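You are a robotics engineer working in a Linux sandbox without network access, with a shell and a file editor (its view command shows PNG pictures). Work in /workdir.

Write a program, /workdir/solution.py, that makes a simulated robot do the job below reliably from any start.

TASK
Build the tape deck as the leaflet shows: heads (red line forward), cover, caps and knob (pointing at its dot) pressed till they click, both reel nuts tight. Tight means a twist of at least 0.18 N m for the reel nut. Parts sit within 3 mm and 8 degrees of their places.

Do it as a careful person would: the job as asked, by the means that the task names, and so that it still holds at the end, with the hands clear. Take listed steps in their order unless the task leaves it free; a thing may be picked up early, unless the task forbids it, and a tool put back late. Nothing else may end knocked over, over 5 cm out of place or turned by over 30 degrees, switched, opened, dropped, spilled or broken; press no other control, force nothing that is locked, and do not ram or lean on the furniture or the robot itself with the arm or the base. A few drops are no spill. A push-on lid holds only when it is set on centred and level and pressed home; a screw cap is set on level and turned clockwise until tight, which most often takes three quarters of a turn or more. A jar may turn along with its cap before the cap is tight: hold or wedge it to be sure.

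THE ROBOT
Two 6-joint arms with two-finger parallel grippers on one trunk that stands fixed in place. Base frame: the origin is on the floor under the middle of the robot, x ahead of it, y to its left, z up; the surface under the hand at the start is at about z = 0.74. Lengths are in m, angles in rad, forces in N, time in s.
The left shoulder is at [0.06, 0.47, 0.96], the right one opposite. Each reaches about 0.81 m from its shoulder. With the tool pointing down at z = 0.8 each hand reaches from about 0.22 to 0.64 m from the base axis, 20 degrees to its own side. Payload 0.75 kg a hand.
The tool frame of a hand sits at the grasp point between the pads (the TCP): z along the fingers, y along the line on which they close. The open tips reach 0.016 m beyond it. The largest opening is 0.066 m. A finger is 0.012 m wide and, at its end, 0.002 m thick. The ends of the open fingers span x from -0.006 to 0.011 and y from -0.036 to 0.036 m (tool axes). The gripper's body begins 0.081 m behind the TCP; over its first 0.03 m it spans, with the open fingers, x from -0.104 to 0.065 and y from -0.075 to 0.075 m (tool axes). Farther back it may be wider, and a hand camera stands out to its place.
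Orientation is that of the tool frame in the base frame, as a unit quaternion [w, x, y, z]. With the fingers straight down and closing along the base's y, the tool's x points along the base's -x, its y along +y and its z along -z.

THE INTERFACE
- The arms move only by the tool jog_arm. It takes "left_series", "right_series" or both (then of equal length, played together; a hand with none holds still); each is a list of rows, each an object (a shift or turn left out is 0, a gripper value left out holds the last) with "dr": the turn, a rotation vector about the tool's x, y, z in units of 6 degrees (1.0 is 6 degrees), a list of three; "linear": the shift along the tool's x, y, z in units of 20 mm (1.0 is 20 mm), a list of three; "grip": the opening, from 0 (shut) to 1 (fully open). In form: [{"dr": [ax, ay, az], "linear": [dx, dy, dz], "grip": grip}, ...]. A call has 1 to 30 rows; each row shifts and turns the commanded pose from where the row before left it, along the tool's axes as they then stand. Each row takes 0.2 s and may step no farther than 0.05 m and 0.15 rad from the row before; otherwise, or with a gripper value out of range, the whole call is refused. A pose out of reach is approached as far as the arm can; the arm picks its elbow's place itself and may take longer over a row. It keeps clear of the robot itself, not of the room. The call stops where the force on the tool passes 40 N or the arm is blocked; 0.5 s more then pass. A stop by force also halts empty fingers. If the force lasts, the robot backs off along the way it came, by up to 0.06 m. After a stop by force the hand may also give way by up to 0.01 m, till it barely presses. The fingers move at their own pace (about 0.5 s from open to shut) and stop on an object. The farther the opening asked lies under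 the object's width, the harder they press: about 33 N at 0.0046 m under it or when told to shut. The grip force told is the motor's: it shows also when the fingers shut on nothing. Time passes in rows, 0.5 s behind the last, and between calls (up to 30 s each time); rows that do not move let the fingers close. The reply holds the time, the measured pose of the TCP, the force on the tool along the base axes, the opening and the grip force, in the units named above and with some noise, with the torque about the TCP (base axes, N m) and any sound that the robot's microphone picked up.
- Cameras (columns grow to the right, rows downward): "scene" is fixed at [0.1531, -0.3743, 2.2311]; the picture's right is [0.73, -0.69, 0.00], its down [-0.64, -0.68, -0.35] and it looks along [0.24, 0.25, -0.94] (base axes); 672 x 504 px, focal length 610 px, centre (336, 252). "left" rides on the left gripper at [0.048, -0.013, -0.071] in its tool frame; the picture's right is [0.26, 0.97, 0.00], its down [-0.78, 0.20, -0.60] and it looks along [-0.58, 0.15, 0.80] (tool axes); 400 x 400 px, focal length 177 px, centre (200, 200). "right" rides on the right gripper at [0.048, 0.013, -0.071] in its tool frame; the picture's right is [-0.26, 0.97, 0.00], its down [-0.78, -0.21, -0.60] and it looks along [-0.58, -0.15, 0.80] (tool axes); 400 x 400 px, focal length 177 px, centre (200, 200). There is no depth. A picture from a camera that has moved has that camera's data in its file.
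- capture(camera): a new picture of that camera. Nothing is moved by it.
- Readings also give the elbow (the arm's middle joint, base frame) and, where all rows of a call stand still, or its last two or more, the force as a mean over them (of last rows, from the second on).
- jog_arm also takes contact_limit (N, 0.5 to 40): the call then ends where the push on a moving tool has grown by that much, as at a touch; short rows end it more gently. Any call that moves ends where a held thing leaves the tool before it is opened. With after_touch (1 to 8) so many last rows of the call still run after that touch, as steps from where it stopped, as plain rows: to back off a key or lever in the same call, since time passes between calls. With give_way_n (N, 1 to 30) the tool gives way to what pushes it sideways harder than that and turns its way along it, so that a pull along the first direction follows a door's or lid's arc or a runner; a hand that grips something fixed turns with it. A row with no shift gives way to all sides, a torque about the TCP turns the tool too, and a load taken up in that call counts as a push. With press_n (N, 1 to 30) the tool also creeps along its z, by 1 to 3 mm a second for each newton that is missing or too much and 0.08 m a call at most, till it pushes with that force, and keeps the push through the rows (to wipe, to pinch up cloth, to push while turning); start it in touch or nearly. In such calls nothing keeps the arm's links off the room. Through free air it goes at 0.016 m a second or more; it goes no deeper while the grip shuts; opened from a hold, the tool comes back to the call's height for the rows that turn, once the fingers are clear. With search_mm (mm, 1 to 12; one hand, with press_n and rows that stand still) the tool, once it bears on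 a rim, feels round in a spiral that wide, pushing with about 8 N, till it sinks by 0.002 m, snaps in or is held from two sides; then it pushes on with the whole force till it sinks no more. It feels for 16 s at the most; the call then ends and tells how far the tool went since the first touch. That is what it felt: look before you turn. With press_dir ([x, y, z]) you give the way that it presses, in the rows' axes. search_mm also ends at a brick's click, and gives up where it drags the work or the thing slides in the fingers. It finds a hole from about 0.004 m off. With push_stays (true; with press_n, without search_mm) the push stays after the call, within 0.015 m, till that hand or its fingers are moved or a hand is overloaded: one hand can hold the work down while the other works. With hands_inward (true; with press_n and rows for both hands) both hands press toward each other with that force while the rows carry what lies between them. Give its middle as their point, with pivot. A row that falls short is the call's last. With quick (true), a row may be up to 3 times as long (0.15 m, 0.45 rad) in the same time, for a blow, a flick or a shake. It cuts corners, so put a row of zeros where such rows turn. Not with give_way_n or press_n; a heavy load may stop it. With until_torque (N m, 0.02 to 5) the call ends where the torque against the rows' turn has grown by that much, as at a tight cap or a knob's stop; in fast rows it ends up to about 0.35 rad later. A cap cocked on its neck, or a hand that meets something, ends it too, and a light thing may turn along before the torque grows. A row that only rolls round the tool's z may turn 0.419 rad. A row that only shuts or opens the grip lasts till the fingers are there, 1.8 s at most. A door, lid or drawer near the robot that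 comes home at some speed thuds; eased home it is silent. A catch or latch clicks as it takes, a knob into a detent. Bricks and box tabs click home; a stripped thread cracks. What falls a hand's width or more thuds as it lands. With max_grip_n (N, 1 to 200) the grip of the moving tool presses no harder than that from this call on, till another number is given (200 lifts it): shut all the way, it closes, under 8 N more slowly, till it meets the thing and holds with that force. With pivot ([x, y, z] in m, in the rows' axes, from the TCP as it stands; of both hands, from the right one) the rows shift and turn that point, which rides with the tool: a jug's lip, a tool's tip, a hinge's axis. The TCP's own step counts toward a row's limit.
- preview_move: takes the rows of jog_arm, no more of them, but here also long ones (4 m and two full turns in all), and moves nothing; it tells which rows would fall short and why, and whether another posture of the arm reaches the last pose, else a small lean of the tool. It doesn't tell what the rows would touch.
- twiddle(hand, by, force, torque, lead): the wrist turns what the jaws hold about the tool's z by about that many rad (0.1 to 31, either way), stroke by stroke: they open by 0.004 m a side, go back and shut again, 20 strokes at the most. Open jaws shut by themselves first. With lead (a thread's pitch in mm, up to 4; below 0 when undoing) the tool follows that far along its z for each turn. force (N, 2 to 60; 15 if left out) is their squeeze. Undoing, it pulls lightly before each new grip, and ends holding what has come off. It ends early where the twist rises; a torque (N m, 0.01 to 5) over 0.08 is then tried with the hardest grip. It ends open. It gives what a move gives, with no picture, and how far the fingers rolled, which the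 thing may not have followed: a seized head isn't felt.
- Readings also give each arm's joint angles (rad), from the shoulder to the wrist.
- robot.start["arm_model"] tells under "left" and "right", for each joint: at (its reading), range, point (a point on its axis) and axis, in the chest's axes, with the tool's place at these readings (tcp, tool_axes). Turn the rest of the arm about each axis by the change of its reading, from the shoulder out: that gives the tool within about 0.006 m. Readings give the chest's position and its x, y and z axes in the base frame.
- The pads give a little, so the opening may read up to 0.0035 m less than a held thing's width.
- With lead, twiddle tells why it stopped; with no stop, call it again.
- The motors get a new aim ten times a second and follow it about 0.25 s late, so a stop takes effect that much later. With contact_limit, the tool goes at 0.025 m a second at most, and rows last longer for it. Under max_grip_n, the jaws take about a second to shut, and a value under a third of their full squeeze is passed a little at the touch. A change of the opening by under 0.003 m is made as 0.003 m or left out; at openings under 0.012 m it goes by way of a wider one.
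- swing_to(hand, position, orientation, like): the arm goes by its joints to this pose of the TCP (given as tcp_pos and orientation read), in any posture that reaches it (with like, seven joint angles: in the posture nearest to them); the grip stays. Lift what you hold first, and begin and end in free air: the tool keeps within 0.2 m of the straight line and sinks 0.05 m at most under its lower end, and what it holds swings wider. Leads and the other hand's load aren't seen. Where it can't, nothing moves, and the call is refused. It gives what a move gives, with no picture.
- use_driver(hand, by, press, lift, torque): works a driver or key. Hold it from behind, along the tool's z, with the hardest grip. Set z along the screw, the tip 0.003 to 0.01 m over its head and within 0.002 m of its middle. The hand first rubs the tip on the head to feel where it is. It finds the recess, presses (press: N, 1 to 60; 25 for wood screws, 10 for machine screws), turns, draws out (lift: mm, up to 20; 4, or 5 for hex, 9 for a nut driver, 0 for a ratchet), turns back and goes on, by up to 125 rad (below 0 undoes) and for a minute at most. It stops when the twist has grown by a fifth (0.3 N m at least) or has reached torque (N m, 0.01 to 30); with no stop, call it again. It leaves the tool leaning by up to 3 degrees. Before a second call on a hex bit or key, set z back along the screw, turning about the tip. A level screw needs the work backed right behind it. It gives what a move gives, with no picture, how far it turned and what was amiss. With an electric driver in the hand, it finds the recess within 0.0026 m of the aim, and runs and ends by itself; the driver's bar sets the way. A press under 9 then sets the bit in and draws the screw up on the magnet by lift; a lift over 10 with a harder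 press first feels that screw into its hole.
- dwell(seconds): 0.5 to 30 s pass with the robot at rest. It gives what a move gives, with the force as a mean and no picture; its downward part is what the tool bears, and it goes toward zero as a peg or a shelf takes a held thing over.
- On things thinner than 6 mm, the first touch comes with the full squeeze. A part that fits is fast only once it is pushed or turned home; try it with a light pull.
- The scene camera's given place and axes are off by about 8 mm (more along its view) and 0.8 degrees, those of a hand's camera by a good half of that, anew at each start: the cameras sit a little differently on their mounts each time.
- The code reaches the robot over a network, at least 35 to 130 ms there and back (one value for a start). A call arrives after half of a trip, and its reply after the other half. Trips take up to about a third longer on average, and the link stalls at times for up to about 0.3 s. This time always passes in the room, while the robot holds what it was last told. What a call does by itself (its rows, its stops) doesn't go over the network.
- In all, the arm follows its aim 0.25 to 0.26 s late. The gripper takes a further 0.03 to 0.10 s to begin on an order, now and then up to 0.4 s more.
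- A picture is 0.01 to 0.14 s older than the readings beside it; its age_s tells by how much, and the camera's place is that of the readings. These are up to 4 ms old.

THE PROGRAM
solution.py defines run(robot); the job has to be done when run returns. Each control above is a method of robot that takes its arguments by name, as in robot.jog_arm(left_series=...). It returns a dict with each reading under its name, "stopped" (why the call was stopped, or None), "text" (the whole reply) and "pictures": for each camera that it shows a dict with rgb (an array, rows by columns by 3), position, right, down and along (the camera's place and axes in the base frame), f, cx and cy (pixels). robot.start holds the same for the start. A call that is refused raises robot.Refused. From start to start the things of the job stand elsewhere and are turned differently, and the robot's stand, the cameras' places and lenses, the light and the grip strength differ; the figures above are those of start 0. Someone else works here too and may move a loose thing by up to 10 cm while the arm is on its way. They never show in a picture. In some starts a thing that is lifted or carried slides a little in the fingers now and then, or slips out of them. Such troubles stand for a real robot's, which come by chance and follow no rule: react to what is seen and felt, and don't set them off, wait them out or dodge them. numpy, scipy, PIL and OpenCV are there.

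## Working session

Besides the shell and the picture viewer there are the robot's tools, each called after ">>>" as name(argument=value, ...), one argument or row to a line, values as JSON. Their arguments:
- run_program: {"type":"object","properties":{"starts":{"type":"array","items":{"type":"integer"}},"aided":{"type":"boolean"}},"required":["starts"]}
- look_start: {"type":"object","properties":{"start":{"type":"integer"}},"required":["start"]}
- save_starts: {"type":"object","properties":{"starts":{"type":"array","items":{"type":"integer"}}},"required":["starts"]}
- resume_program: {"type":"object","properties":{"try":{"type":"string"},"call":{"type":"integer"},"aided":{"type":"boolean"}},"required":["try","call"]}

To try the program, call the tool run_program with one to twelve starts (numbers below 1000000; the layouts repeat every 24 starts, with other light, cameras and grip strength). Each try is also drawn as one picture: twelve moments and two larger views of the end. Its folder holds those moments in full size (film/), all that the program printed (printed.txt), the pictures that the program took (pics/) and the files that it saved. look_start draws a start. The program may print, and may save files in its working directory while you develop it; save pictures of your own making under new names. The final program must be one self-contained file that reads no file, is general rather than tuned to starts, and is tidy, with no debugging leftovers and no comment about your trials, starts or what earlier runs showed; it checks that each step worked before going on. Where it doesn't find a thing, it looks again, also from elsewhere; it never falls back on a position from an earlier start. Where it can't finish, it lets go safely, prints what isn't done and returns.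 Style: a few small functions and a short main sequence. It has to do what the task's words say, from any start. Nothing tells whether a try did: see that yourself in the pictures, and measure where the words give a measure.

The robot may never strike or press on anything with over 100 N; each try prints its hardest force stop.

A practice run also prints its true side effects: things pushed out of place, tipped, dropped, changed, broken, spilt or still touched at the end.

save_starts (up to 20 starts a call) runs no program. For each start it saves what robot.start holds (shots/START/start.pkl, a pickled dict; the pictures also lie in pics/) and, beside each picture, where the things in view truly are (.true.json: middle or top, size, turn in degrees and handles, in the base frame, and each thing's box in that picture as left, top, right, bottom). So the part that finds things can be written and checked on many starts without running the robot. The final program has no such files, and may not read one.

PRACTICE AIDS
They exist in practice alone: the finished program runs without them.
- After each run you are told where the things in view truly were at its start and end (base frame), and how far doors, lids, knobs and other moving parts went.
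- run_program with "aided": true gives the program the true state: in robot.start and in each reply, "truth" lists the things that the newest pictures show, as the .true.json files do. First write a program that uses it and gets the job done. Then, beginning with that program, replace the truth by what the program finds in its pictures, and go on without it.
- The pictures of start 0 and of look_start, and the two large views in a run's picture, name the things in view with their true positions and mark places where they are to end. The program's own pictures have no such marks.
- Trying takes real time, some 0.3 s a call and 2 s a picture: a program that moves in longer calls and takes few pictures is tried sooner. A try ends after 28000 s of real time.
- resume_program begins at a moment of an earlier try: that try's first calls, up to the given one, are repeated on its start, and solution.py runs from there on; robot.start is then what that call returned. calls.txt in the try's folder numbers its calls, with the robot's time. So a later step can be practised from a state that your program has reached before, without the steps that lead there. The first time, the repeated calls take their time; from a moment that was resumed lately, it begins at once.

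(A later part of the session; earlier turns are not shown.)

```bash
cd /workdir && cat src/g_scene.py src/h_plan.py src/i_steps.py
```

```text
# ---------------------------------------------------------------- the things on the table

COUNTS = {'spacer': 3, 'cap': 3, 'guide roller': 2, 'reel table': 2, 'reel nut': 2}
FIXTURES = ('left tray', 'right tray', 'leaflet')
LARGE = ('full reel', 'empty reel', 'cover', 'reel table')
PEGS = {'left tray': [(-29, 72), (-29, 27), (-29, -17)], 'right tray': [(30, 80), (30, 28), (30, -26)]}
TRAY, STAND = TABLE + 12 * MM, TABLE + 36 * MM
YAWS = turn(EZ, np.arange(36) * 10 * DEG)
SURE = .45
TABLE_EDGE = .135
UNSEEN = [block((-300, 300), (-700, 700), 0)] + [block((200 + 25 * i, 600), (-330, 330), -25 + 45 * i) for i in range(6)]


class Part:
    def __init__(self, kind, pose, score):
        self.kind, self.shape, self.pose, self.score = kind, SHAPES[kind], pose, score
        self.fitted = False

    def outlines(self):
        """Point sets that stand for the part in a Room."""
        if self.kind == 'leaflet':
            return [place(self.pose, box_points((x, x + 50), (-220, 220), (0, 10), 1000)) for x in range(-160, 140, 50)]
        if self.kind.endswith('tray'):
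            return [place(self.pose, P) for P in [self.shape.hull] + [disc(*peg, 3, 12) for peg in PEGS[self.kind]]]
        if self.on_stand():
            return [disc(*self.pose[:2, 3] / MM, 36, STAND / MM)]
        return [place(self.pose, P) for P in np.split(self.shape.hull, [8] if self.kind.endswith('head') else [])]

    def on_stand(self):
        return self.kind.endswith(' reel') and STAND < self.pose[2, 3] < 0

    def covers(self, points, margin=0.):
        """Whether points lie within the part's outline."""
        local = abs(place(inv(self.pose), points))
        if self.shape.is_round:
            local[..., 0], local[..., 1] = norm(local[..., :2], axis=-1), 0
        return (local < self.shape.size / 2 + margin).all(-1)


def lying(shape, R):
    """The shape turned by R, with its lowest point at height zero."""
    return shift(z=-place(R, shape.hull)[:, 2].min()) @ R


def rests(kind):
    """The ways in which a kind of thing lies on a level surface."""
    shape, upright, flipped, side = SHAPES[kind], np.eye(4), turn(EX, np.pi), turn(EX, np.pi / 2)
    if kind == 'leaflet':
        return [lying(shape, turn(EY, -60 * DEG))]
    if kind in FIXTURES or kind.endswith(' reel'):
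        return [lying(shape, upright)]
    if kind.endswith('head'):
        return [shift(z=10 * MM)] + [lying(shape, R) for R in (upright, flipped, *(side @ YAWS[::9]))]
    if kind == 'knob':
        return [lying(shape, R) for R in (upright, flipped, *(side @ YAWS[::9]))]
    if kind == 'cover':
        return [lying(shape, R) for R in (upright, turn(EY, np.pi / 2))]
    return [lying(shape, R) for R in ((upright, flipped, side) if kind in ('cap', 'reel nut') else (upright, side))]


def floors(kind, spot, parts):
    """Heights of what a thing at that spot may lie on."""
    if kind in FIXTURES:
        return [TABLE]
    if (abs(spot[:2]) < PLATE + .005).all():
        return [0.]
    if kind.endswith(' reel'):
        return [STAND, TABLE]
    trays = [p for p in parts if p.kind.endswith('tray')]
    if any(p.covers(np.r_[spot[:2], p.pose[2, 3]], .015) for p in trays):
        return [TABLE, TRAY]
    return [TABLE]


def resting_starts(kind, spot, parts):
    """For each way to lie at a spot, poses to start a search from."""
    yaws = YAWS[np.arange(-2, 3)] if kind in FIXTURES else YAWS
    return [shift(*spot[:2], z) @ yaws @ rest for z in floors(kind, spot, parts) for rest in rests(kind)]


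def sight(picture, points):
    """How well a picture shows the points: from nearby, from above, and not behind fingers or deck."""
    ray = picture.camera[:3, 3] - points
    over = points[..., :2] + ray[..., :2] * np.maximum(-points[..., 2:], 0) / ray[..., 2:]
    hidden = (abs(over) < PLATE + .004).all(-1) & (points[..., 2] < 0)
    steep = np.maximum(ray[..., 2], 0) / norm(ray, axis=-1)
    return sample(picture.free, picture.project(points)) * ~hidden * steep ** 4 / (ray * ray).sum(-1)


def best_views(pictures, point, count):
    worth = np.array([sight(p, point[None])[0] for p in pictures])
    return [pictures[i] for i in np.argsort(-worth)[:count] if worth[i] > .08 * worth.max()]


class Overview:
    """Pictures laid together over the table, to tell where a paint shows."""
    CELL = 3 * MM

    def __init__(self, pictures, parts, deck_too):
        self.pictures, self.looks = pictures, {}
        self.x, self.y = np.meshgrid(np.arange(-.28, .34, self.CELL), np.arange(-.68, .72, self.CELL), indexing='ij')
        self.on_deck = (abs(self.x) < PLATE[0]) & (abs(self.y) < PLATE[1] + .008)
        points = np.stack([self.x, self.y, 0 * self.x + TABLE], -1)
        self.allowed = (self.x > pictures[0].arm.cal[0] + TABLE_EDGE) & (deck_too | ~self.on_deck)
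        for leaflet in (p for p in parts if p.kind == 'leaflet'):
            local = place(inv(leaflet.pose), points)
            self.allowed &= (local[..., 2] > .008) | (abs(local[..., 1]) > .22)

    def evidence(self, paint, height):
        if height not in self.looks:
            points = np.stack([self.x, self.y, height + np.where(self.on_deck, 0, TABLE)], -1)
            self.looks[height] = [(np.float32(p.project(points)), np.float32(sight(p, points) * self.allowed)) for p in self.pictures]
        shown = sum(sample(layer(p, paint, 2), uv) * worth for p, (uv, worth) in zip(self.pictures, self.looks[height]))
        return shown / (1000 * sum(worth for _, worth in self.looks[height]) + 500)

    def patches(self, paint, size, heights, count):
        """The spots that look most like a patch of that paint and size."""
        maps, size = [self.evidence(paint, h) for h in heights], size / self.CELL
        blobs = np.max([cv2.GaussianBlur(m, (0, 0), .3 * size) - cv2.GaussianBlur(m, (0, 0), .6 * size) for m in maps], 0)
        peaks = np.argwhere((blobs == cv2.dilate(blobs, np.ones((int(size * .6) * 2 + 1,) * 2))) & (blobs > .04))
        peaks = sorted(map(tuple, peaks), key=lambda i: -blobs[i])[:count]
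        return [np.array([self.x[i], self.y[i], heights[0] + TABLE * ~self.on_deck[i]]) for i in peaks]

    def candidates(self, kind):
        shape = SHAPES[kind]
        if kind in LARGE or kind in FIXTURES:
            return self.patches(shape.paint, shape.scale, (.048, .024) if kind.endswith(' reel') else (.024,), 5)
        spots = []
        for paint in {'black': ('black', 'steel', 'brass'), 'steel': ('steel', 'black')}.get(shape.paint, [shape.paint]):
            for new in self.patches(paint, .02, (.012, .024), 14 if paint == shape.paint else 10):
                if all(norm(new - old) > .01 for old in spots):
                    spots.append(new)
        return spots


def sightings(kind, overview, parts):
    """Likely places of a kind of thing, as parts with their scores."""
    found, shape = [], SHAPES[kind]
    for spot in overview.candidates(kind):
        views = best_views(overview.pictures, spot, 4)
        if views and not any(p.covers(spot) for p in parts if p.kind not in FIXTURES):
            starts, doubt = np.concatenate(resting_starts(kind, spot, parts)), .002 + .1 * shape.scale
            pose, score = search(shape, views[:2], starts, [doubt, doubt, 0, 0, 0, .1], 400, 4)
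            if score > .6 * SURE:
                starts[:, :2, 3] = pose[:2, 3]
                found.append(Part(kind, *search(shape, views, starts, [doubt / 2, doubt / 2, 0, 0, 0, .1], 900)))
    return found


def find_leaflet(pictures):
    views = best_views(pictures, np.array([.3, 0, 0]), 4)
    starts = shift(.37, 0, TABLE) @ rests('leaflet')[0]
    return Part('leaflet', *search(SHAPES['leaflet'], views, starts[None], [.04, .07, 0, 0, 0, .25], 3000, 14))


def adopt(found, parts):
    """Adds the best sightings to the parts, as long as their kind is short and their place is free."""
    for new in sorted(found, key=lambda p: (.2 - p.score) * p.shape.scale ** .5):
        short = sum(p.kind == new.kind for p in parts) < COUNTS.get(new.kind, 1)
        taken = any(p.covers(new.pose[:3, 3], 3 * MM) or new.covers(p.pose[:3, 3], 3 * MM)
                    for p in parts if (p.kind in FIXTURES) == (new.kind in FIXTURES))
        if short and not taken and new.score > SURE:
            parts.append(new)


def take_stock(pictures, parts, deck_too=False):
    """Seeks all kinds of things that are missing among the parts."""
    overview = Overview(pictures, parts, deck_too)
    for kinds in (FIXTURES[:2], LARGE, ('reel nut', 'cap'), [k for k in SHAPES if k not in FIXTURES]):
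        missing = [k for k in kinds if sum(p.kind == k for p in parts) < COUNTS.get(k, 1)]
        adopt([new for kind in missing for new in sightings(kind, overview, parts)], parts)


def room_of(parts):
    roofs = [(p.pose[:3, 3], 64 * MM, 6.5 * MM) for p in parts if p.on_stand()]
    return Room(DECK + [points for p in parts for points in p.outlines()], roofs)


def tilt(pose, other):
    """Angle between the ways up of two poses, as seen from the part."""
    return angle_between(pose[2, :3], other[2, :3])


def locate(kind, pictures, spot, doubt, parts):
    """Pose and score of a part near a spot: lying in one of its ways, or leaning if that fits clearly better."""
    shape = SHAPES[kind]
    found = [search(shape, pictures, starts, [doubt, doubt, 0, 0, 0, .1], 300 + int(doubt * 1e5), 7)
             for starts in resting_starts(kind, spot, parts)]
    found.sort(key=lambda f: -f[1])
    best = max((search(shape, pictures, pose[None], [MM, MM, 0, 0, 0, .05], 300) for pose, _ in found[:3]), key=lambda f: f[1])
    if kind in FIXTURES:
        return best
    starts = np.array([pose for pose, _ in found[:4]])
    starts[:, :3, 3] = best[0][:3, 3]
    leaning = search(shape, pictures, starts, [3 * MM, 3 * MM, 3 * MM, .4, .4, .4], 2400, 12)
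    return leaning if leaning[1] > best[1] + .06 and tilt(leaning[0], best[0]) > 9 * DEG else best


# ---------------------------------------------------------------- choosing grasps

HOVER = 55 * MM
SPACE = np.array([5, 2.5]) * MM     # room left beside a part by the open fingers: as a rule, and at the least
REGRASP = 2.5


class Grasps:
    """Tool poses in a part's frame, each with the width that it spans and its cost."""

    def __init__(self, frames, widths, costs):
        self.frames, self.widths, self.costs = frames, widths, costs


def grasps_of(kind):
    """Fingers on two flanks, pitched about the line on which they close, and reaching more or less far down."""
    shape = SHAPES[kind]
    spins = {'knob': np.arange(0, 360, 15), 'cover': [90, 270]}.get(kind, [0] if shape.is_round else [0, 90, 180, 270])
    spin, pitch, depth = grid(np.radians(spins), np.arange(-180, 180, 7.5 if shape.is_round else 10) * DEG, [-.3, .1, .4, .7])
    frames = turn(EZ, spin) @ turn(EY, np.pi + pitch) @ shift(-TIP_MIDDLE, 0, depth * min(shape.size[2] / 2, .01) - TIP)
    widths = np.full(len(spin), shape.size[0]) if shape.is_round else abs(frames[:, :3, 1]) @ shape.size
    return Grasps(frames, widths, .7 - depth)


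def alike(kind, pose):
    """All poses in which the part looks and works the same."""
    shape = SHAPES[kind]
    if kind == 'cover':
        return pose @ YAWS[::18]
    if not shape.is_round or kind == 'knob':
        return pose[None]
    level = pose @ turn(EZ, np.arctan2(pose[2, 1], pose[2, 0]))
    return level @ YAWS


def strain(q):
    """Cost of a posture: a stretched elbow, a straight wrist or a joint near its limit."""
    cost = (2 * ramp(q[..., 2], .8, .3) + 2 * ramp(abs(q[..., 4]), .35, .1)
            + ramp(np.minimum(q - LOW, HIGH - q)[..., [0, 1, 3, 4, 5]].min(-1), .2, 0))
    return np.nan_to_num(cost, nan=np.inf)


class Reaches:
    """How the arm can get at a part in each of some poses with each of some grasps."""

    def __init__(self, arm, poses, grasps, room, load=None):
        """With load (the part's hull) the hand may also come in slantwise, along its fingers."""
        self.arm, self.grasps, self.poses = arm, grasps, poses
        size = len(poses), len(grasps.frames)
        self.cost, self.q = np.full(size, np.inf), np.zeros(size + (6,))
        self.way, self.space = np.zeros(size + (3,)), np.zeros(size)
        rises = np.einsum('pi,gij->pgj', poses[:, 2, :3], grasps.frames[:, :3, :3])
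        p, g = np.nonzero((rises[..., 2] < -.42) & (abs(rises[..., 1]) < .55))
        for way in (EZ, None)[:1 + (load is not None)]:
            self.consider(p, g, way, room, load)

    def consider(self, p, g, way, room, load):
        tools = self.poses[p] @ self.grasps.frames[g]
        ways = -tools[:, :3, 2] if way is None else np.broadcast_to(way, (len(p), 3))
        q, over = self.arm.solve(tools), self.arm.solve(frame(p=HOVER * ways) @ tools)
        cost = np.maximum(strain(q), strain(over)) + np.where(abs(q - over).max(-1) < .7, 0, np.inf)
        q, cost = q[np.arange(len(q)), cost.argmin(1)], cost.min(1)
        gaze = angle_between(-tools[:, 2, :3], self.arm.mount()[:3, 2])
        cost += 2.4 * (1 + tools[:, 2, 2]) + 4 * abs(tools[:, 2, 1]) + .3 * gaze ** 2 + (way is None)
        space = np.zeros(len(p))
        for width in np.unique(self.grasps.widths.round(4)):
            i = np.nonzero((cost < self.cost[p, g]) & (abs(self.grasps.widths[g] - width) < 1e-4))[0]
            for height in (0, .01, .02, .035, HOVER):
                raised = frame(p=height * ways[i]) @ tools[i]
                free = np.minimum(room.body(raised), room.fingers(raised, width, 0)) if height in (0, HOVER) else np.ones(len(i))
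                free = np.minimum(free, room.fingers(raised, width + 2 * SPACE[1]))
                if load is not None and height:
                    free = np.minimum(free, room.above(place(frame(p=height * ways[i]) @ self.poses[p[i]], load), 0).min(-1))
                i = i[free > MM]
            roomy = np.min([room.fingers(frame(p=h * ways[i]) @ tools[i], width + 2 * SPACE[0], 2) for h in (0, .015)], 0) > MM
            space[i] = np.where(roomy, *SPACE)
        cost += np.select([space == SPACE[0], space > 0], [0, 1.2], np.inf)
        i = cost < self.cost[p, g]
        self.cost[p[i], g[i]], self.q[p[i], g[i]], self.way[p[i], g[i]], self.space[p[i], g[i]] = cost[i], q[i], ways[i], space[i]

    def best(self, extra=0.):
        """The cheapest move, given what else each pose or grasp costs."""
        total = self.cost + extra
        return Move(self, np.unravel_index(total.argmin(), total.shape), total.min())


class Move:
    """One way for an arm to get at a part."""

    def __init__(self, reaches, index, cost):
        self.arm, self.cost, self.pose = reaches.arm, cost, reaches.poses[index[0]]
        self.grasp, self.width = reaches.grasps.frames[index[1]], reaches.grasps.widths[index[1]]
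        self.q, self.way, self.opening = reaches.q[index], reaches.way[index], self.width + 2 * reaches.space[index]

    def tool(self, height=0.):
        return frame(p=height * self.way) @ self.pose @ self.grasp


def free_spots(part, room, edge):
    """Free level places to put a part down: near where it is, on the deck, and in front of the deck."""
    x, y = grid(np.arange(edge + .04, .2, .01), np.arange(-.55, .56, .01))
    spots = np.c_[x, y, np.where((abs(x) < PLATE[0]) & (abs(y) < PLATE[1]), 0, TABLE)]
    radius = part.shape.size.max() / 2 + .004
    around = spots[:, None] + np.concatenate([circle(radius * k, 12) for k in (.01, .5, 1)])
    crowding = sum((room.above(spots[:, None] + circle(radius + r, 20), 5) < -MM).mean(1) for r in (.005, .02, .04))
    level = (abs(room.above(around, 2)) < MM).all(1)
    costs = [np.where(level, norm(spots[:, :2] - aim, axis=1) + .5 * crowding, np.inf)
             for aim in (part.pose[:2, 3], (.03, 0), (-.16, 0))]
    return spots[np.unique([c.argmin() for c in costs])]


class Plan:
    """The cheapest ways to bring a part to its goal, putting it down between grasps where one grasp won't do."""

    def __init__(self, arms, part, goal, room):
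        self.arms, self.part, self.room = arms, part, room
        self.grasps, self.goals = grasps_of(part.kind), alike(part.kind, goal)
        self.onward = {arm: Reaches(arm, self.goals, self.grasps, room).cost.min(0) for arm in arms}
        self.stops = None

    def add_stops(self):
        kind = self.part.kind
        ways = rests(kind)
        ways = [ways[1], *ways[3:]] if kind.endswith('head') else ways[:1] + ways[2:3] * (kind in ('cap', 'reel nut', 'knob'))
        spots = free_spots(self.part, self.room, self.arms[0].cal[0] + TABLE_EDGE)
        yaws = YAWS[::2]
        self.stops = np.concatenate([frame(p=spot) @ yaws @ way for spot in spots for way in ways])
        costs = {arm: Reaches(arm, self.stops, self.grasps, self.room).cost for arm in self.arms}
        any_yaw = self.part.shape.is_round and kind != 'knob'
        for _ in range(3):
            self.after = REGRASP + np.min([(costs[a] + self.grasps.costs + self.onward[a]).min(1) for a in self.arms], 0)
            if any_yaw:
                self.after[:len(yaws)] = self.after[:len(yaws)].min()
                groups = self.after.reshape(-1, len(yaws))
                groups[::len(ways)] = groups[::len(ways)].min(1, keepdims=True)
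            for arm in self.arms:
                self.onward[arm] = np.minimum(self.onward[arm], (costs[arm] + self.after[:, None]).min(0))

    def first_move(self):
        poses = alike(self.part.kind, self.part.pose)
        loose = self.part.shape.hull if self.part.pose[2, 3] < TRAY + 2 * MM else None
        reaches = [Reaches(arm, poses, self.grasps, self.room, loose) for arm in self.arms]
        while True:
            move = min((r.best(self.grasps.costs + self.onward[r.arm]) for r in reaches), key=lambda m: m.cost)
            if self.stops is not None or move.cost < 2 + REGRASP:
                break
            self.add_stops()
        if np.isinf(move.cost):
            raise Trouble(f'no way to grasp the {self.part.kind}')
        return move

    def next_move(self, arm, grasp, width):
        """Where to take the part that is held so, and whether that is its goal."""
        held = Grasps(grasp[None], np.array([width]), 0)
        raised = [shift(z=h) for h in (0, 1.5 * MM, 3 * MM)]
        final = min((Reaches(arm, up @ self.goals, held, self.room).best(i / 2) for i, up in enumerate(raised)), key=lambda m: m.cost)
        if final.cost > 2 + REGRASP and self.stops is None:
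            self.add_stops()
        if self.stops is not None:
            stop = min((Reaches(arm, up @ self.stops, held, self.room).best(self.after[:, None] + i / 2) for i, up in enumerate(raised)),
                       key=lambda m: m.cost)
            if stop.cost < final.cost:
                return stop, False
        if np.isinf(final.cost):
            raise Trouble(f'no place for the {self.part.kind}')
        return final, True


# ---------------------------------------------------------------- the leaflet's steps

class Step:
    """A kind of part, the place of its middle, how far it slides into that place (mm), and the push it needs."""

    def __init__(self, kind, spot, height, slide, force):
        self.kind, self.goal, self.slide, self.force = kind, shift(*spot, height) * np.c_[np.ones((4, 3)), [MM, MM, MM, 1]], slide * MM, force


POSTS = GUIDE_POSTS + [PINCH_POST]
STEPS = ([Step(kind, socket, 20, 8, 20) for kind, socket in zip(('erase head', 'record head', 'play head'), SOCKETS)]
         + [Step('cover', SOCKETS[1], 17.5, 30, 20), Step('knob', KNOB_SHAFT, 10, 10.5, 20)]
         + [Step('spacer', post, 5, 33, 4) for post in POSTS]
         + [Step(kind, post, 17, 23, 4) for kind, post in zip(('guide roller', 'guide roller', 'pinch roller'), POSTS)]
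         + [Step('cap', post, 30.5, 9, 20) for post in POSTS]
         + [Step('reel table', spindle, 8, 37, 4) for spindle in SPINDLES]
         + [Step(kind, spindle, 22, 21, 4) for kind, spindle in zip(('full reel', 'empty reel'), SPINDLES)]
         + [Step('reel nut', spindle, 37, 9, 4) for spindle in SPINDLES])
```

```bash
cd /workdir && cat src/j_job.py dev/hooks.py dev/exp4.py dev/exp5.py dev/o.py dev/t_survey.py dev/t_plan.py dev/t_fail.py
```

```text
# ---------------------------------------------------------------- doing the job

SURVEY = [(.15, .1, .33), (-.19, .06, .28), (-.14, .28, .27), (-.12, .48, .27), (.02, .38, .27), (.16, .46, .27), (.14, .26, .27)]


def in_hand(picture):
    """The picture with the tool's frame in place of the deck's."""
    picture.camera = picture.arm.mount()
    picture.view = inv(picture.camera)
    return picture


class Job:
    def __init__(self, robot):
        self.arms, self.parts = (Arm(robot, 'left'), Arm(robot, 'right')), []

    def room(self, without=None):
        return room_of([p for p in self.parts if p is not without])

    def use(self, arm, room):
        """Gets the other arm out of this one's way."""
        self.arms[arm is self.arms[0]].park(room)

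    def look(self, arm, target, distance, room, direction=-EZ):
        self.use(arm, room)
        arm.grip(OPEN)
        arm.travel(arm.aim_camera(target, distance, room, direction), room)
        return arm.snap()

    def survey(self):
        """Calibrates both arms at the deck and finds the things around it."""
        (left, right), room = self.arms, Room(DECK + UNSEEN)
        of_deck, of_table = [], []
        for arm in (right, left):
            self.use(arm, room)
            of_deck += learn_arm(arm, room)
            if arm is right:
                left.guess_deck(right.shoulder - right.cal[:3])
            of_table += [self.look(arm, np.array([x, -y * arm.side, TABLE]), distance, room) for x, y, distance in SURVEY]
        self.parts.append(find_leaflet(of_deck + of_table))
        take_stock(of_table, self.parts)

    def nearest_arm(self, spot):
        return min(self.arms, key=lambda arm: norm(arm.cal[:3] - spot))

    def inspect(self, part):
        """Looks at a part from close by, to learn just how it lies."""
        spot, room = part.pose[:3, 3], self.room()
        arm = self.nearest_arm(spot)
        outward = unit((spot - arm.cal[:3]) * [1, 1, 0])
        sides = (.9, -.9, 2.6) if part.kind.endswith('head') else (.9,)
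        directions = [-EZ + .8 * place(turn(EZ, side * arm.side), outward) for side in sides] + [-EZ]
        pictures = [self.look(arm, spot, .14 + .3 * part.shape.scale, room, direction) for direction in directions]
        part.pose, part.score = locate(part.kind, pictures, spot, 4 * MM, self.parts)

    def pick(self, part, move):
        """Grasps and lifts the part; returns the tool's pose in the part's frame."""
        arm, room = move.arm, self.room()
        self.use(arm, room)
        arm.grip(OPEN)
        arm.travel(arm.nearest(move.tool(HOVER), move.q), room)
        spin = 0 if len(alike(part.kind, part.pose)) > 2 and abs(part.pose[2, 2]) > .9 else .04
        part.pose, part.score = search(part.shape, [arm.snap()], move.pose[None], [2 * MM, 2 * MM, 0, 0, 0, spin])
        say('hover', part.kind, 'score %.2f' % part.score, 'moved', untwist(part.pose @ inv(move.pose))[3:], (part.pose - move.pose)[:3, 3] * 1e3)
        if part.score < SURE:
            raise Trouble(f'the {part.kind} is not where it was')
        move.pose = part.pose
        arm.grip(move.opening)
        clear = place(part.pose, part.shape.hull)[:, 2].max() + 2 * MM - place(move.tool(), [TIP_MIDDLE, 0, TIP])[2]
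        arm.line(move.tool(clear))
        arm.settle(move.tool(clear))
        arm.line(move.tool(), step=.005)
        say('at grasp, miss in tool', untwist(inv(move.tool()) @ arm.tool()) * 1e3)
        arm.grip(0)
        say('gripped', arm.width * 1e3, 'of', move.width * 1e3, 'miss in tool', untwist(inv(move.tool()) @ arm.tool()) * 1e3)
        inside = inv(move.grasp)
        inside[[0, 2], 3] = place(inv(arm.tool()), part.pose[:3, 3])[[0, 2]]
        arm.opening = move.width
        arm.line(frame(p=HOVER * move.way) @ arm.tool())
        if not .75 < arm.width / move.width < 1.15:
            raise Trouble(f'the {part.kind} is not in the fingers')
        arm.load = place(inside, part.shape.hull)
        picture = in_hand(arm.snap())
        seen, score = search(part.shape, [picture], inside[None], [1.5 * MM, .3 * MM, 1.5 * MM, 0, .08, 0])
        say('in hand score %.2f' % score, 'was %.2f' % agreement(part.shape, inside[None], picture, 2)[0], 'shift', (seen - inside)[:3, 3] * 1e3, 'turn', untwist(seen @ inv(inside))[3:] / DEG)
        note(kind=part.kind, inside=inside, seen=seen)
        return inv(inside)

    def bring(self, part, move, height):
        """Carries the part to that height over the move's place."""
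        arm = move.arm
        arm.travel(arm.nearest(move.tool(max(HOVER, height + .02)), move.q), self.room(part))
        arm.line(move.tool(height))
        point = place(inv(move.tool()), move.pose[:3, 3] - EZ * part.shape.size[2] / 2)
        ok = arm.settle(move.tool(height), point=point)
        say('brought', ok, (arm.tool() @ inv(move.grasp) - move.pose)[:3, 3] * 1e3)
        arm.snap()

    def let_go(self, part, move):
        arm = move.arm
        part.pose, arm.load = arm.tool() @ inv(move.grasp), None
        arm.grip(move.opening)
        arm.rise(HOVER)

    def set_down(self, part, move):
        self.bring(part, move, 4 * MM)
        move.arm.line(move.tool(-1 * MM), step=.005)
        say('set down', (move.arm.tool() @ inv(move.grasp) - move.pose)[:3, 3] * 1e3)
        self.let_go(part, move)

    def insert(self, part, move, step):
        arm = move.arm
        move.pose[:3, 3] = step.goal[:3, 3]
        self.bring(part, move, step.slide + 3 * MM)
        off = lambda: (arm.tool() @ inv(move.grasp) - move.pose)[:3, 3] * 1e3
        click = arm.press(step.force, search_mm=4)
        say('searched', click, off(), arm.reply['stopped'])
        arm.snap()
        click = arm.press(step.force, 10)
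        say('pressed', click, off(), arm.reply['stopped'])
        arm.snap()
        self.let_go(part, move)
        part.pose, part.fitted = step.goal, True

    def do(self, step):
        part = min((p for p in self.parts if p.kind == step.kind and not p.fitted), key=lambda p: norm(p.pose[:3, 3] - step.goal[:3, 3]))
        while not part.fitted:
            self.inspect(part)
            say('inspected', part.kind, part.pose[:3, 3] * 1e3, 'up', part.pose[2, :3], 'score %.2f' % part.score)
            plan = Plan(self.arms, part, step.goal, self.room(part))
            move = plan.first_move()
            say('move', move.arm.name, 'tool z', move.tool()[:3, 2], 'x', move.tool()[:3, 0], 'cost %.1f' % move.cost)
            grasp = self.pick(part, move)
            move, final = plan.next_move(move.arm, grasp, move.width)
            say('next', final, move.pose[:3, 3] * 1e3, 'up', move.pose[2, :3], 'tool z', move.tool()[:3, 2], 'cost %.1f' % move.cost)
            if final:
                self.insert(part, move, step)
            else:
                self.set_down(part, move)
        picture = self.look(move.arm, step.goal[:3, 3], .15, self.room(), np.array([.6, 0, -1]))


# ==== development hooks
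import pickle, time, sys, glob, os, traceback
np.set_printoptions(precision=2, suppress=True, linewidth=220)
_log = open('dev.txt', 'w'); _calls = open('jog.txt', 'w'); _meta = open('meta.pkl', 'wb'); _state = dict(n=0, clock=0, truth=None)
def say(*a): print('%4d %5.0f' % (_state['n'], _state['clock']), *a, file=_log, flush=True)
def note(**k): pickle.dump(dict(k, n=_state['n']), _meta); _meta.flush()
class Proxy:
    def __init__(self, robot): self.robot, self.start, self.Refused = robot, robot.start, robot.Refused
    def __getattr__(self, name):
        def call(**k):
            r = getattr(self.robot, name)(**k); _state['n'] += 1; _state['clock'] = r.get('clock', _state['clock']); _state['truth'] = r.get('truth'); return r
        return call
_snap = Arm.snap
def _snap2(self):
    p = _snap(self); p.n = _state['n']
    note(pic=True, arm=self.name, q=p.q, width=p.width, f=p.focal, cal=self.cal, mount=self.nominal_mount, white=getattr(self, 'white', None), by=sys._getframe(1).f_code.co_name + '<' + sys._getframe(2).f_code.co_name, truth=_state['truth'])
    return p
Arm.snap = _snap2
_jog = Arm.jog
def _jog2(self, rows, **o):
    r = _jog(self, rows, **o); o = {k: v for k, v in o.items() if k not in ('press_dir', 'pivot')}
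    print(_state['n'], r['clock'], self.name[0], sys._getframe(1).f_code.co_name, len(rows), o or '', r['stopped'] or '', 'q', np.round(self.q * 1e3).astype(int), 'tip', place(self.tool(), [TIP_MIDDLE, 0, TIP]) * 1e3, 'w %.1f' % (self.width * 1e3), 'F', r[self.name + '_force'], 'T', r[self.name + '_ft_torque'], 'G', r[self.name + '_grip_force'],
          '|', ' / '.join(l for l in r['text'].split('\n') if not l.startswith(('left_', 'right_', 'chest', 'clock'))), file=_calls, flush=True)
    return r
Arm.jog = _jog2
def _signature(robot): return hash(robot.start['pictures']['scene']['rgb'][::9, ::9].astype(int).sum().item())
def save(job, name):
    pickle.dump(dict(sig=_state.get('sig'), n=_state['n'], arms=[{k: v for k, v in a.__dict__.items() if k in ('cal', 'doubt', 'nominal_mount', 'white', 'lag', 'opening', 'load', 'q', 'width')} for a in job.arms],
                     parts=[{k: v for k, v in p.__dict__.items() if k != 'shape'} for p in job.parts]), open(name, 'wb'))
def load(job, D, moving=False):
    for a, d in zip(job.arms, D['arms']): a.__dict__.update({k: v for k, v in d.items() if moving or k in ('cal', 'doubt', 'nominal_mount', 'white')})
    job.parts = []
    for d in D['parts']: p = Part(d['kind'], d['pose'], d['score']); p.__dict__.update(d); job.parts.append(p)
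def begin(robot):
    """A job after its survey, from an earlier run of this start if there is one."""
    _state['sig'] = _signature(robot); job = Job(Proxy(robot))
    for f in sorted(glob.glob('/workdir/runs/*/stock.pkl'))[::-1]:
        D = pickle.load(open(f, 'rb'))
        if D['sig'] == _state['sig']:
            load(job, D); say('loaded', f)
            for a in job.arms: a.park(job.room())
            return job
    job.survey(); save(job, 'stock.pkl'); return job
def run(robot):
    job = begin(robot)
    for i in [0, 1, 2, 3, 4, 5, 8, 11, 14]:
        say('==== STEP', i, STEPS[i].kind)
        try: job.do(STEPS[i])
        except Exception as e:
            say('TROUBLE', repr(e), '' if isinstance(e, Trouble) else traceback.format_exc())
            for a in job.arms:
                if a.opening < OPEN: a.grip(OPEN); a.load = None
def probe(job):
    arm = job.arms[1]; room = job.room(); job.use(arm, room); arm.grip(0)
    P = np.r_[BODY, finger_points(0).reshape(-1, 3)]
    things = Room(DECK + [o for p in job.parts for o in p.outlines()] + [disc(*p.pose[:2, 3] / MM, 64, -26) for p in job.parts if p.on_stand()])
    for name, R in [('pitch%d' % a, turn(EY, a * DEG)) for a in (0, -45, -55, -70, 55, 65, 80)] + [('roll%d' % a, turn(EX, a * DEG)) for a in (55, 75)] + [('both', turn(EX, 45 * DEG) @ turn(EY, 25 * DEG)), ('both-', turn(EX, 50 * DEG) @ turn(EY, -25 * DEG))]:
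        R = turn(EY, np.pi) @ R; low = place(R, P)[:, 2].min()
        n = 3000; T = shift(RANDOM.uniform(-.2, .3, n), RANDOM.uniform(-.72, -.2, n), TABLE - low) @ turn(EZ, RANDOM.uniform(-np.pi, np.pi, n)) @ R
        q = arm.solve(T); cost = strain(q) + strain(arm.solve(shift(z=.06) @ T)) + .2 * abs(q - arm.q) @ TRAVEL_COST
        X = place(T, P[::2]); free = things.above(X, 5); free = np.where(X[..., 2] - free > TABLE + .001, free, 1).min(1)
        cost[(free < .015) | (X[..., 1].min(1) < -.69)] = np.inf
        if np.isinf(np.nan_to_num(cost, nan=np.inf).min()): say(name, 'no spot'); continue
        i = np.unravel_index(np.nanargmin(cost), cost.shape); T = T[i[0]]
        try:
            arm.travel(arm.nearest(shift(z=.06) @ T, q[i]), room); arm.line(shift(z=.015) @ T); arm.press(3, 20)
            M = arm.tool(); say(name, 'up in tool', M[2, :3] * 1e3, 'support %.1f' % ((M[2, 3] - TABLE) * 1e3), 'model %.1f' % (-place(frame(M[:3, :3]), P)[:, 2].min() * 1e3), 'F', arm.reply['right_force'], 'T', arm.reply['right_ft_torque'])
            arm.rise(.06)
        except Trouble as e: say(name, e)
    for spin in (0, 90, 180, 45, 135):
        for depth in (15, 40, 68):
            R = turn(EZ, spin * DEG) @ turn(EY, np.pi); T = shift(-.185, -.04, -depth * MM + TIP) @ R
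            try:
                q = arm.solve(shift(z=.09) @ T); q = q[np.argmin(strain(q))]
                if np.isnan(q).any(): say('wall', spin, 'unreachable'); break
                if depth == 15: arm.travel(q, room)
                arm.line(T); arm.jog([{}] * 22, press_n=3, press_dir=arm.tool()[0, :3].tolist())
                M = arm.tool(); F = place(M, finger_points(0).reshape(-1, 3))
                say('wall spin', spin, 'dir in tool', M[0, :3], 'TCP z %.1f' % (M[2, 3] * 1e3), 'support %.1f' % ((-PLATE[0] - M[0, 3]) * 1e3), 'model %.1f' % ((F[F[:, 2] < .003, 0].max() - M[0, 3]) * 1e3), 'tilt', M[:2, 2], 'F', arm.reply['right_force'])
                arm.line(shift(x=-.015) @ M)
            except Trouble as e: say(spin, e)
        arm.rise(.09)

def reel_test(job, kind, spindle, alpha, d):
    part = [p for p in job.parts if p.kind == kind][0]; job.inspect(part); say('reel', part.pose[:3, 3] * 1e3, part.pose[2, :3], part.score)
    arm = job.nearest_arm(part.pose[:3, 3]); a = alpha * DEG; w = d * np.sin(a) + 12 * np.cos(a)
    mid = np.array([-63.5 + d - w / 2 * np.sin(a), 0, 6 - w / 2 * np.cos(a)]) * MM
    G = frame(p=mid) @ turn(EY, np.pi / 2 + a) @ turn(EZ, np.array([np.pi / 2, -np.pi / 2])) @ shift(-TIP_MIDDLE, 0, -TIP)
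    room = Room(DECK + [o for p in job.parts for o in p.outlines()]); c = part.pose[:3, 3]
    def options(c, back):
        T = frame(p=c) @ turn(EZ, np.arange(72) * 5 * DEG)[:, None] @ G; q = arm.solve(T)
        cost = strain(q) + strain(arm.solve(T @ shift(z=-.04))) + np.where(np.minimum(room.clearance(T, .03), room.clearance(T @ shift(z=-.04), .03)) > back, 0, np.inf)[..., None] + .1 * abs(np.nan_to_num(q[..., 3]))
        return T, q, cost
    T, q, cost = options(c, -.004); goal = np.r_[spindle, 22] * MM; T2, q2, cost2 = options(goal, -.004)
    cost = cost + cost2.min((0, 2))[None, :, None]; i = np.unravel_index(cost.argmin(), cost.shape); T = T[i[:2]]; say('cost', cost[i], 'q', q[i], 'tool z', T[:3, 2], 'clear', room.clearance(T, .03))
    job.use(arm, job.room()); arm.grip(.032); arm.travel(arm.nearest(T @ shift(z=-.05), q[i]), job.room()); arm.snap()
    arm.line(T @ shift(z=-.022)); arm.settle(T @ shift(z=-.022)); arm.line(T, step=.005); say('miss', untwist(inv(T) @ arm.tool()) * 1e3); arm.snap()
    arm.grip(0); say('gripped', arm.width, 'of', w, untwist(inv(T) @ arm.tool()) * 1e3); arm.snap()
    inside = inv(G[i[1]]); arm.opening = .014
    for h in (.01, .02, .06):
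        arm.rise(h); pic = in_hand(arm.snap())
        seen, score = search(part.shape, [pic], np.array([inside @ shift(x=-.06) @ turn(EY, b * DEG) @ shift(x=.06) for b in range(-5, 40, 5)]), [.003, .003, .003, .05, .05, .05], 1500)
        say('width', arm.width, 'score', score, 'centre in grasp frame', place(G[i[1]], seen[:3, 3]) * 1e3, 'axis', (G[i[1]] @ seen)[:3, 2]); note(kind=kind, inside=inside, seen=seen)
    job.parts.remove(part); room = job.room(); arm.load = place(seen, part.shape.hull)
    T = frame(p=goal) @ turn(EZ, np.arange(72) * 5 * DEG) @ inv(seen); q = arm.solve(T); free = room.clearance(shift(z=.008) @ T, .02)
    cost = strain(q) + strain(arm.solve(shift(z=.06) @ T)) + np.where(free > 0, -np.minimum(free, .02) * 30, np.inf)[:, None]; i = np.unravel_index(cost.argmin(), cost.shape); T = T[i[0]]; say('cost', cost[i], 'q', q[i], 'tool z', T[:3, 2], 'free', free[i[0]])
    arm.travel(arm.nearest(shift(z=.06) @ T, q[i]), room); pic = in_hand(arm.snap()); seen2, score = search(part.shape, [pic], seen[None], [.003, .003, .003, .05, .05, .05], 1000); say('again', score, (seen2 - seen)[:3, 3] * 1e3, seen2[:3, 2] - seen[:3, 2])
    arm.line(shift(z=.025) @ T); arm.settle(shift(z=.025) @ T, point=seen[:3, 3]); arm.snap(); off = lambda: ((arm.tool() @ seen)[:3, 3] - goal) * 1e3
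    say('brought', off()); arm.press(2, search_mm=4); say('searched', off(), arm.reply['stopped']); arm.snap()
    arm.grip(.03); arm.load = None; arm.line(arm.tool() @ shift(z=-.04)); arm.snap(); part.pose = frame(p=goal); part.fitted = True; job.parts.append(part)
    job.look(arm, goal, .2, job.room(), np.array([.6, 0, -1]))

def attempt(job, f, *a):
    say('====', f.__name__, *[getattr(x, 'kind', x) for x in a if x is not job])
    try: f(*a)
    except Exception as e:
        say('TROUBLE', repr(e), '' if isinstance(e, Trouble) else traceback.format_exc())
        for arm in job.arms:
            if arm.opening < OPEN: arm.grip(OPEN); arm.load = None

def run(robot):
    job = begin(robot)
    if job.arms[1].cal[0] < -.44:
        attempt(job, probe, job); attempt(job, job.do, STEPS[3])
    else:
        attempt(job, job.do, STEPS[14]); attempt(job, reel_test, job, 'full reel', SPINDLES[0], 27, 14)
        attempt(job, job.do, STEPS[15]); attempt(job, reel_test, job, 'empty reel', SPINDLES[1], 30, 10)
        attempt(job, job.do, STEPS[19])
    save(job, 'end.pkl')
import os,glob,json,pickle,time,sys,copy
from PIL import Image
for _f in sorted(glob.glob('/workdir/src/*.py')): exec(compile(open(_f).read(),_f,'exec'))
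np.set_printoptions(precision=3, suppress=True, linewidth=220)
def say(*a): print(*a)
class FakeRobot:
    def __init__(s,n): s.start=pickle.load(open(f'/workdir/shots/{n%24}/start.pkl','rb'))
def loadrun(run,start=None,own=False):
    d=glob.glob(f'/workdir/runs/{run:03d}_start{"*" if start is None else start}')[0] if isinstance(run,int) else run
    D=pickle.load(open(d+'/dump.pkl','rb')); n=int(d.split('start')[-1].split('_')[0]); arms={}
    for k,v in D['arms'].items():
        a=arms[k]=Arm(FakeRobot(n),k); a.cal,a.doubt,a.nominal_mount=v['cal'],v['doubt'],v['nominal_mount']
    pics=[]
    for i,p in enumerate(D['pics']):
        a=arms[p['arm']]; a.q,a.width=p['q'],p['width']; c=a.cal
        if own: a.cal=p['cal']
        P=Picture(a,dict(rgb=p['rgb'],f=p['f'],cx=200,cy=200)); P.tag=p['tag']; P.index=i; P.cal0=p['cal']; pics.append(P); a.cal=c
    return arms,pics,D
def truth(n): return json.load(open(glob.glob(f'/workdir/shots/{n%24}/pics/*scene*.true.json')[0]))['things']
def montage(ims, cols, name='/tmp/m.png'):
    h = max(i.shape[0] for i in ims); w = max(i.shape[1] for i in ims)
    W = np.zeros((h * ((len(ims) + cols - 1) // cols), w * cols, 3), np.uint8)
    for k, i in enumerate(ims): W[k // cols * h:k // cols * h + i.shape[0], k % cols * w:k % cols * w + i.shape[1]] = i
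    Image.fromarray(W).save(name)
def overlay(p,pts=(),k=1,text='',centre=None,rad=None,size=200,gamma=1):
    if centre is None: A=np.array([[k,0,(k-1)/2],[0,k,(k-1)/2.]]); n=int(400*k)
    else:
        Y=place(p.view,np.array(centre)); u=p.pixels(Y); k=size/2/(rad/norm(Y)*p.focal*(norm(Y)/Y[2])**1.5); n=size; A=np.array([[k,0,n/2-k*u[0]],[0,k,n/2-k*u[1]]])
    im=cv2.warpAffine(255*(p.rgb/255)**gamma,A,(n,n),flags=cv2.INTER_CUBIC).clip(0,255).astype(np.uint8)
    for X,c in zip(pts,[(255,0,255),(0,255,255),(0,255,0),(255,255,0)]*20):
        X=np.asarray(X)
        if not len(X): continue
        uv=X if X.shape[-1]==2 else p.project(X)
        for u in np.clip(uv@A[:,:2].T+A[:,2],-99,3000): cv2.circle(im,np.int32(u*16),11,c,-1,cv2.LINE_AA,4)
    cv2.putText(im,str(text),(3,13),0,.45,(255,255,0),1); return im

_loadrun=loadrun
def loadrun(run,start=None,own=False):
    arms,pics,D=_loadrun(run,start,own)
    for p,d in zip(pics,D['pics']): p.truth=d.get('truth')
    for a in arms.values(): a.white=D['arms'][a.name].get('white') if D['arms'][a.name].get('white') is not None else plate_colour([p for p in pics if p.arm is a][:8]) if any(p.arm is a for p in pics) else None
    return arms,pics,D

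NAME={'roller spacer':'spacer','roller cap':'cap','head cover':'cover'}
def seen_edges(shape,M,p):
    E=shape.edges; eye=place(inv(M),p.camera[:3,3]); f=lambda n:((eye-E[:,:3])*n).sum(1)>0
    a,b=f(E[:,6:9]),f(E[:,9:12]); return place(M,E[(a^b)|(a&b&(E[:,12]>0)),:3])
def marks(shape,M,p):
    o=[np.zeros((0,3))]; eye=place(inv(M),p.camera[:3,3])
    for k,S in shape.spots.items():
        if k in('red','steel') and k!=shape.paint: o.append(place(M,S[(S[:,6]>0)&(((eye-S[:,:3])*S[:,3:6]).sum(1)>0),:3]))
    if 'green' in shape.spots and shape.paint!='green': o.append(place(M,[[0,0,-.018]]))
    return np.concatenate(o)
def show(shape,M,p,text='',size=160,gamma=.8):
    return overlay(p,[seen_edges(shape,M,p),marks(shape,M,p)],text=text,centre=M[:3,3],rad=shape.size.max()*.6+.012,size=size,gamma=gamma)

def ortho(pics,z=TABLE,cell=.002,xr=(-.28,.42),yr=(-.62,.68)):
    x,y=np.meshgrid(np.arange(xr[1],xr[0],-cell),np.arange(yr[1],yr[0],-cell),indexing='ij'); P=np.stack([x,y,0*x+z],-1); A=0;W=1e-12
    for p in pics:
        uv=p.project(P); d=p.camera[:3,3]-P; w=sample(p.free,uv)*(d[...,2]/norm(d,axis=-1))**30*(place(p.view,P)[...,2]>.02)
        A=A+sample(p.rgb,uv)*w[...,None]; W=W+w
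    return np.uint8(np.clip(A/W[...,None],0,255))

def runfolder(run,start): return glob.glob(f'/workdir/runs/{run:03d}_start{start}*')[0]
def metas(run,start):
    f=open(runfolder(run,start)+'/meta.pkl','rb'); o=[]
    while True:
        try: o.append(pickle.load(f))
        except Exception: return o
class Run:
    def __init__(s,run,start):
        s.dir=runfolder(run,start); s.meta=metas(run,start); s.pics={m['n']:m for m in s.meta if m.get('pic')}; s.files=dict(zip(s.pics,sorted(glob.glob(s.dir+'/pics/*.png'),key=lambda f:int(os.path.basename(f).split('_')[0]))[-len(s.pics):])); s.robot=FakeRobot(start); s.arms={k:Arm(s.robot,k) for k in('left','right')}
    def pic(s,n):
        m=s.pics[n]; a=copy.copy(s.arms[m['arm']]); a.cal,a.nominal_mount,a.q,a.width,a.white=m['cal'],m['mount'],m['q'],m['width'],m['white']
        P=Picture(a,dict(rgb=np.array(Image.open(s.files[n]).convert('RGB')),f=m['f'],cx=200,cy=200)); P.n=n; P.by=m['by']; P.truth=m['truth']; return P
    def by(s,word): return [n for n,m in s.pics.items() if word in m['by']]
exec(open('/workdir/dev/o.py').read())
ims=[]
runs=[tuple(map(int,a.split('.'))) for a in sys.argv[1:]] or [(14,24),(14,25),(14,27),(14,28),(14,29),(14,30),(14,31),(12,19),(13,2),(13,11),(13,14),(13,17)]
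_adopt=adopt
def adopt(found,parts):
    _adopt(found,parts); global rest; rest=[f for f in found if f not in parts]
for r,s in runs:
    arms,pics,D=loadrun(r,s); S=[p for p in pics if p.tag=='survey']; t=time.time()
    parts=[find_leaflet(pics[:30])]; take_stock(S,parts); t=time.time()-t
    im=ortho(S)
    for p in parts:
        for o in p.outlines():
            uv=np.c_[(.68-o[:,1])/.002,(.42-o[:,0])/.002]; cv2.polylines(im,[cv2.convexHull(np.int32(uv))],True,(255,0,255))
        u=p.pose[:3,3]; cv2.putText(im,p.kind[:3]+'%d'%(p.score*10),(int((.68-u[1])/.002)+6,int((.42-u[0])/.002)-5),0,.4,(0,255,255))
    ims.append(im)
    miss=[k for k in SHAPES if sum(p.kind==k for p in parts)<COUNTS.get(k,1)]
    free=[f for f in rest if not any(p.covers(f.pose[:3,3],.004) for p in parts if p.kind not in FIXTURES)]
    print(s,'%.1fs'%t,'missing',miss,'low',[(p.kind,round(float(p.score),2)) for p in sorted(parts,key=lambda p:p.score)[:3]],'false',[(p.kind,round(float(p.score),2)) for p in sorted(free,key=lambda p:-p.score)[:3]])
    pickle.dump([(p.kind,p.pose,p.score) for p in parts],open(f'/tmp/parts{s}.pkl','wb'))
montage(ims,3)
exec(open('/workdir/dev/o.py').read())
runs=[tuple(map(int,a.split('.'))) for a in sys.argv[1:]] or [(14,24),(14,25),(14,27),(14,28),(14,29),(14,30),(14,31),(12,19),(13,2),(13,11),(13,14),(13,17)]
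for r,s in runs:
    arms,pics,D=loadrun(r,s); arms=list(arms.values()); parts=[Part(*x) for x in pickle.load(open(f'/tmp/parts{s}.pkl','rb'))]; o=[]; t=time.time()
    for kind,g in STEPS:
        goal=frame(p=np.array(g)*MM); c=[p for p in parts if p.kind==kind and not p.fitted]
        if not c: continue
        p=min(c,key=lambda p:norm(p.pose[:3,3]-goal[:3,3])); txt=kind[:4]+':'
        if not kind.endswith(' reel'):
          try:
            for k in range(5):
                plan=Plan(arms,p,goal,room_of([x for x in parts if x is not p])); m=plan.first_move(); n,fin=plan.next_move(m.arm,m.grasp,m.width)
                L=lambda m:'%d'%round(np.degrees(np.arccos(np.clip(-m.tool()[2,2],-1,1)))*np.sign(m.tool()[2,0]))
                txt+=m.arm.name[0]+L(m)+('/' if m.way[2]<.999 else '')+'>'+L(n)+('[%.0f]'%m.cost if k==0 else ''); p.pose=n.pose
                if fin: break
          except Trouble as e: txt+='FAIL '+str(e)
        p.pose=goal; p.fitted=True; o.append(txt)
    print(s,'%.0fs'%(time.time()-t),' '.join(o))
exec(open('/workdir/dev/o.py').read())
cases=[(14,25,'record head'),(14,27,'guide roller'),(14,28,'guide roller'),(12,19,'play head'),(12,19,'spacer'),(12,19,'reel table'),(13,2,'guide roller'),(13,11,'erase head'),(13,11,'guide roller'),(13,11,'pinch roller'),(13,14,'spacer'),(13,14,'guide roller'),(13,17,'play head'),(13,17,'guide roller')]
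ims=[]
for r,s,kind in cases:
    arms,pics,D=loadrun(r,s); arms=list(arms.values()); parts=[Part(*x) for x in pickle.load(open(f'/tmp/parts{s}.pkl','rb'))]
    S=[p for p in pics if p.tag=='survey']
    for p in [p for p in parts if p.kind==kind]:
        room=room_of([x for x in parts if x is not p]); G=grasps_of(kind)
        c=[Reaches(a,alike(kind,p.pose),G,room,p.shape.hull).cost.min() for a in arms]
        if min(c)<99: continue
        print(s,kind,p.pose[:3,3]*1e3,'up',p.pose[2,:3],'score %.2f'%p.score,'dist',[round(float(norm((p.pose[:3,3]-a.cal[:3])[:2])),2) for a in arms])
        v=best_views(S,p.pose[:3,3],1)[0]
        ims.append(overlay(v,[seen_edges(p.shape,p.pose,v)],text='%d %s'%(s,kind),centre=p.pose[:3,3],rad=.07,size=240,gamma=.7))
montage(ims,5)
```

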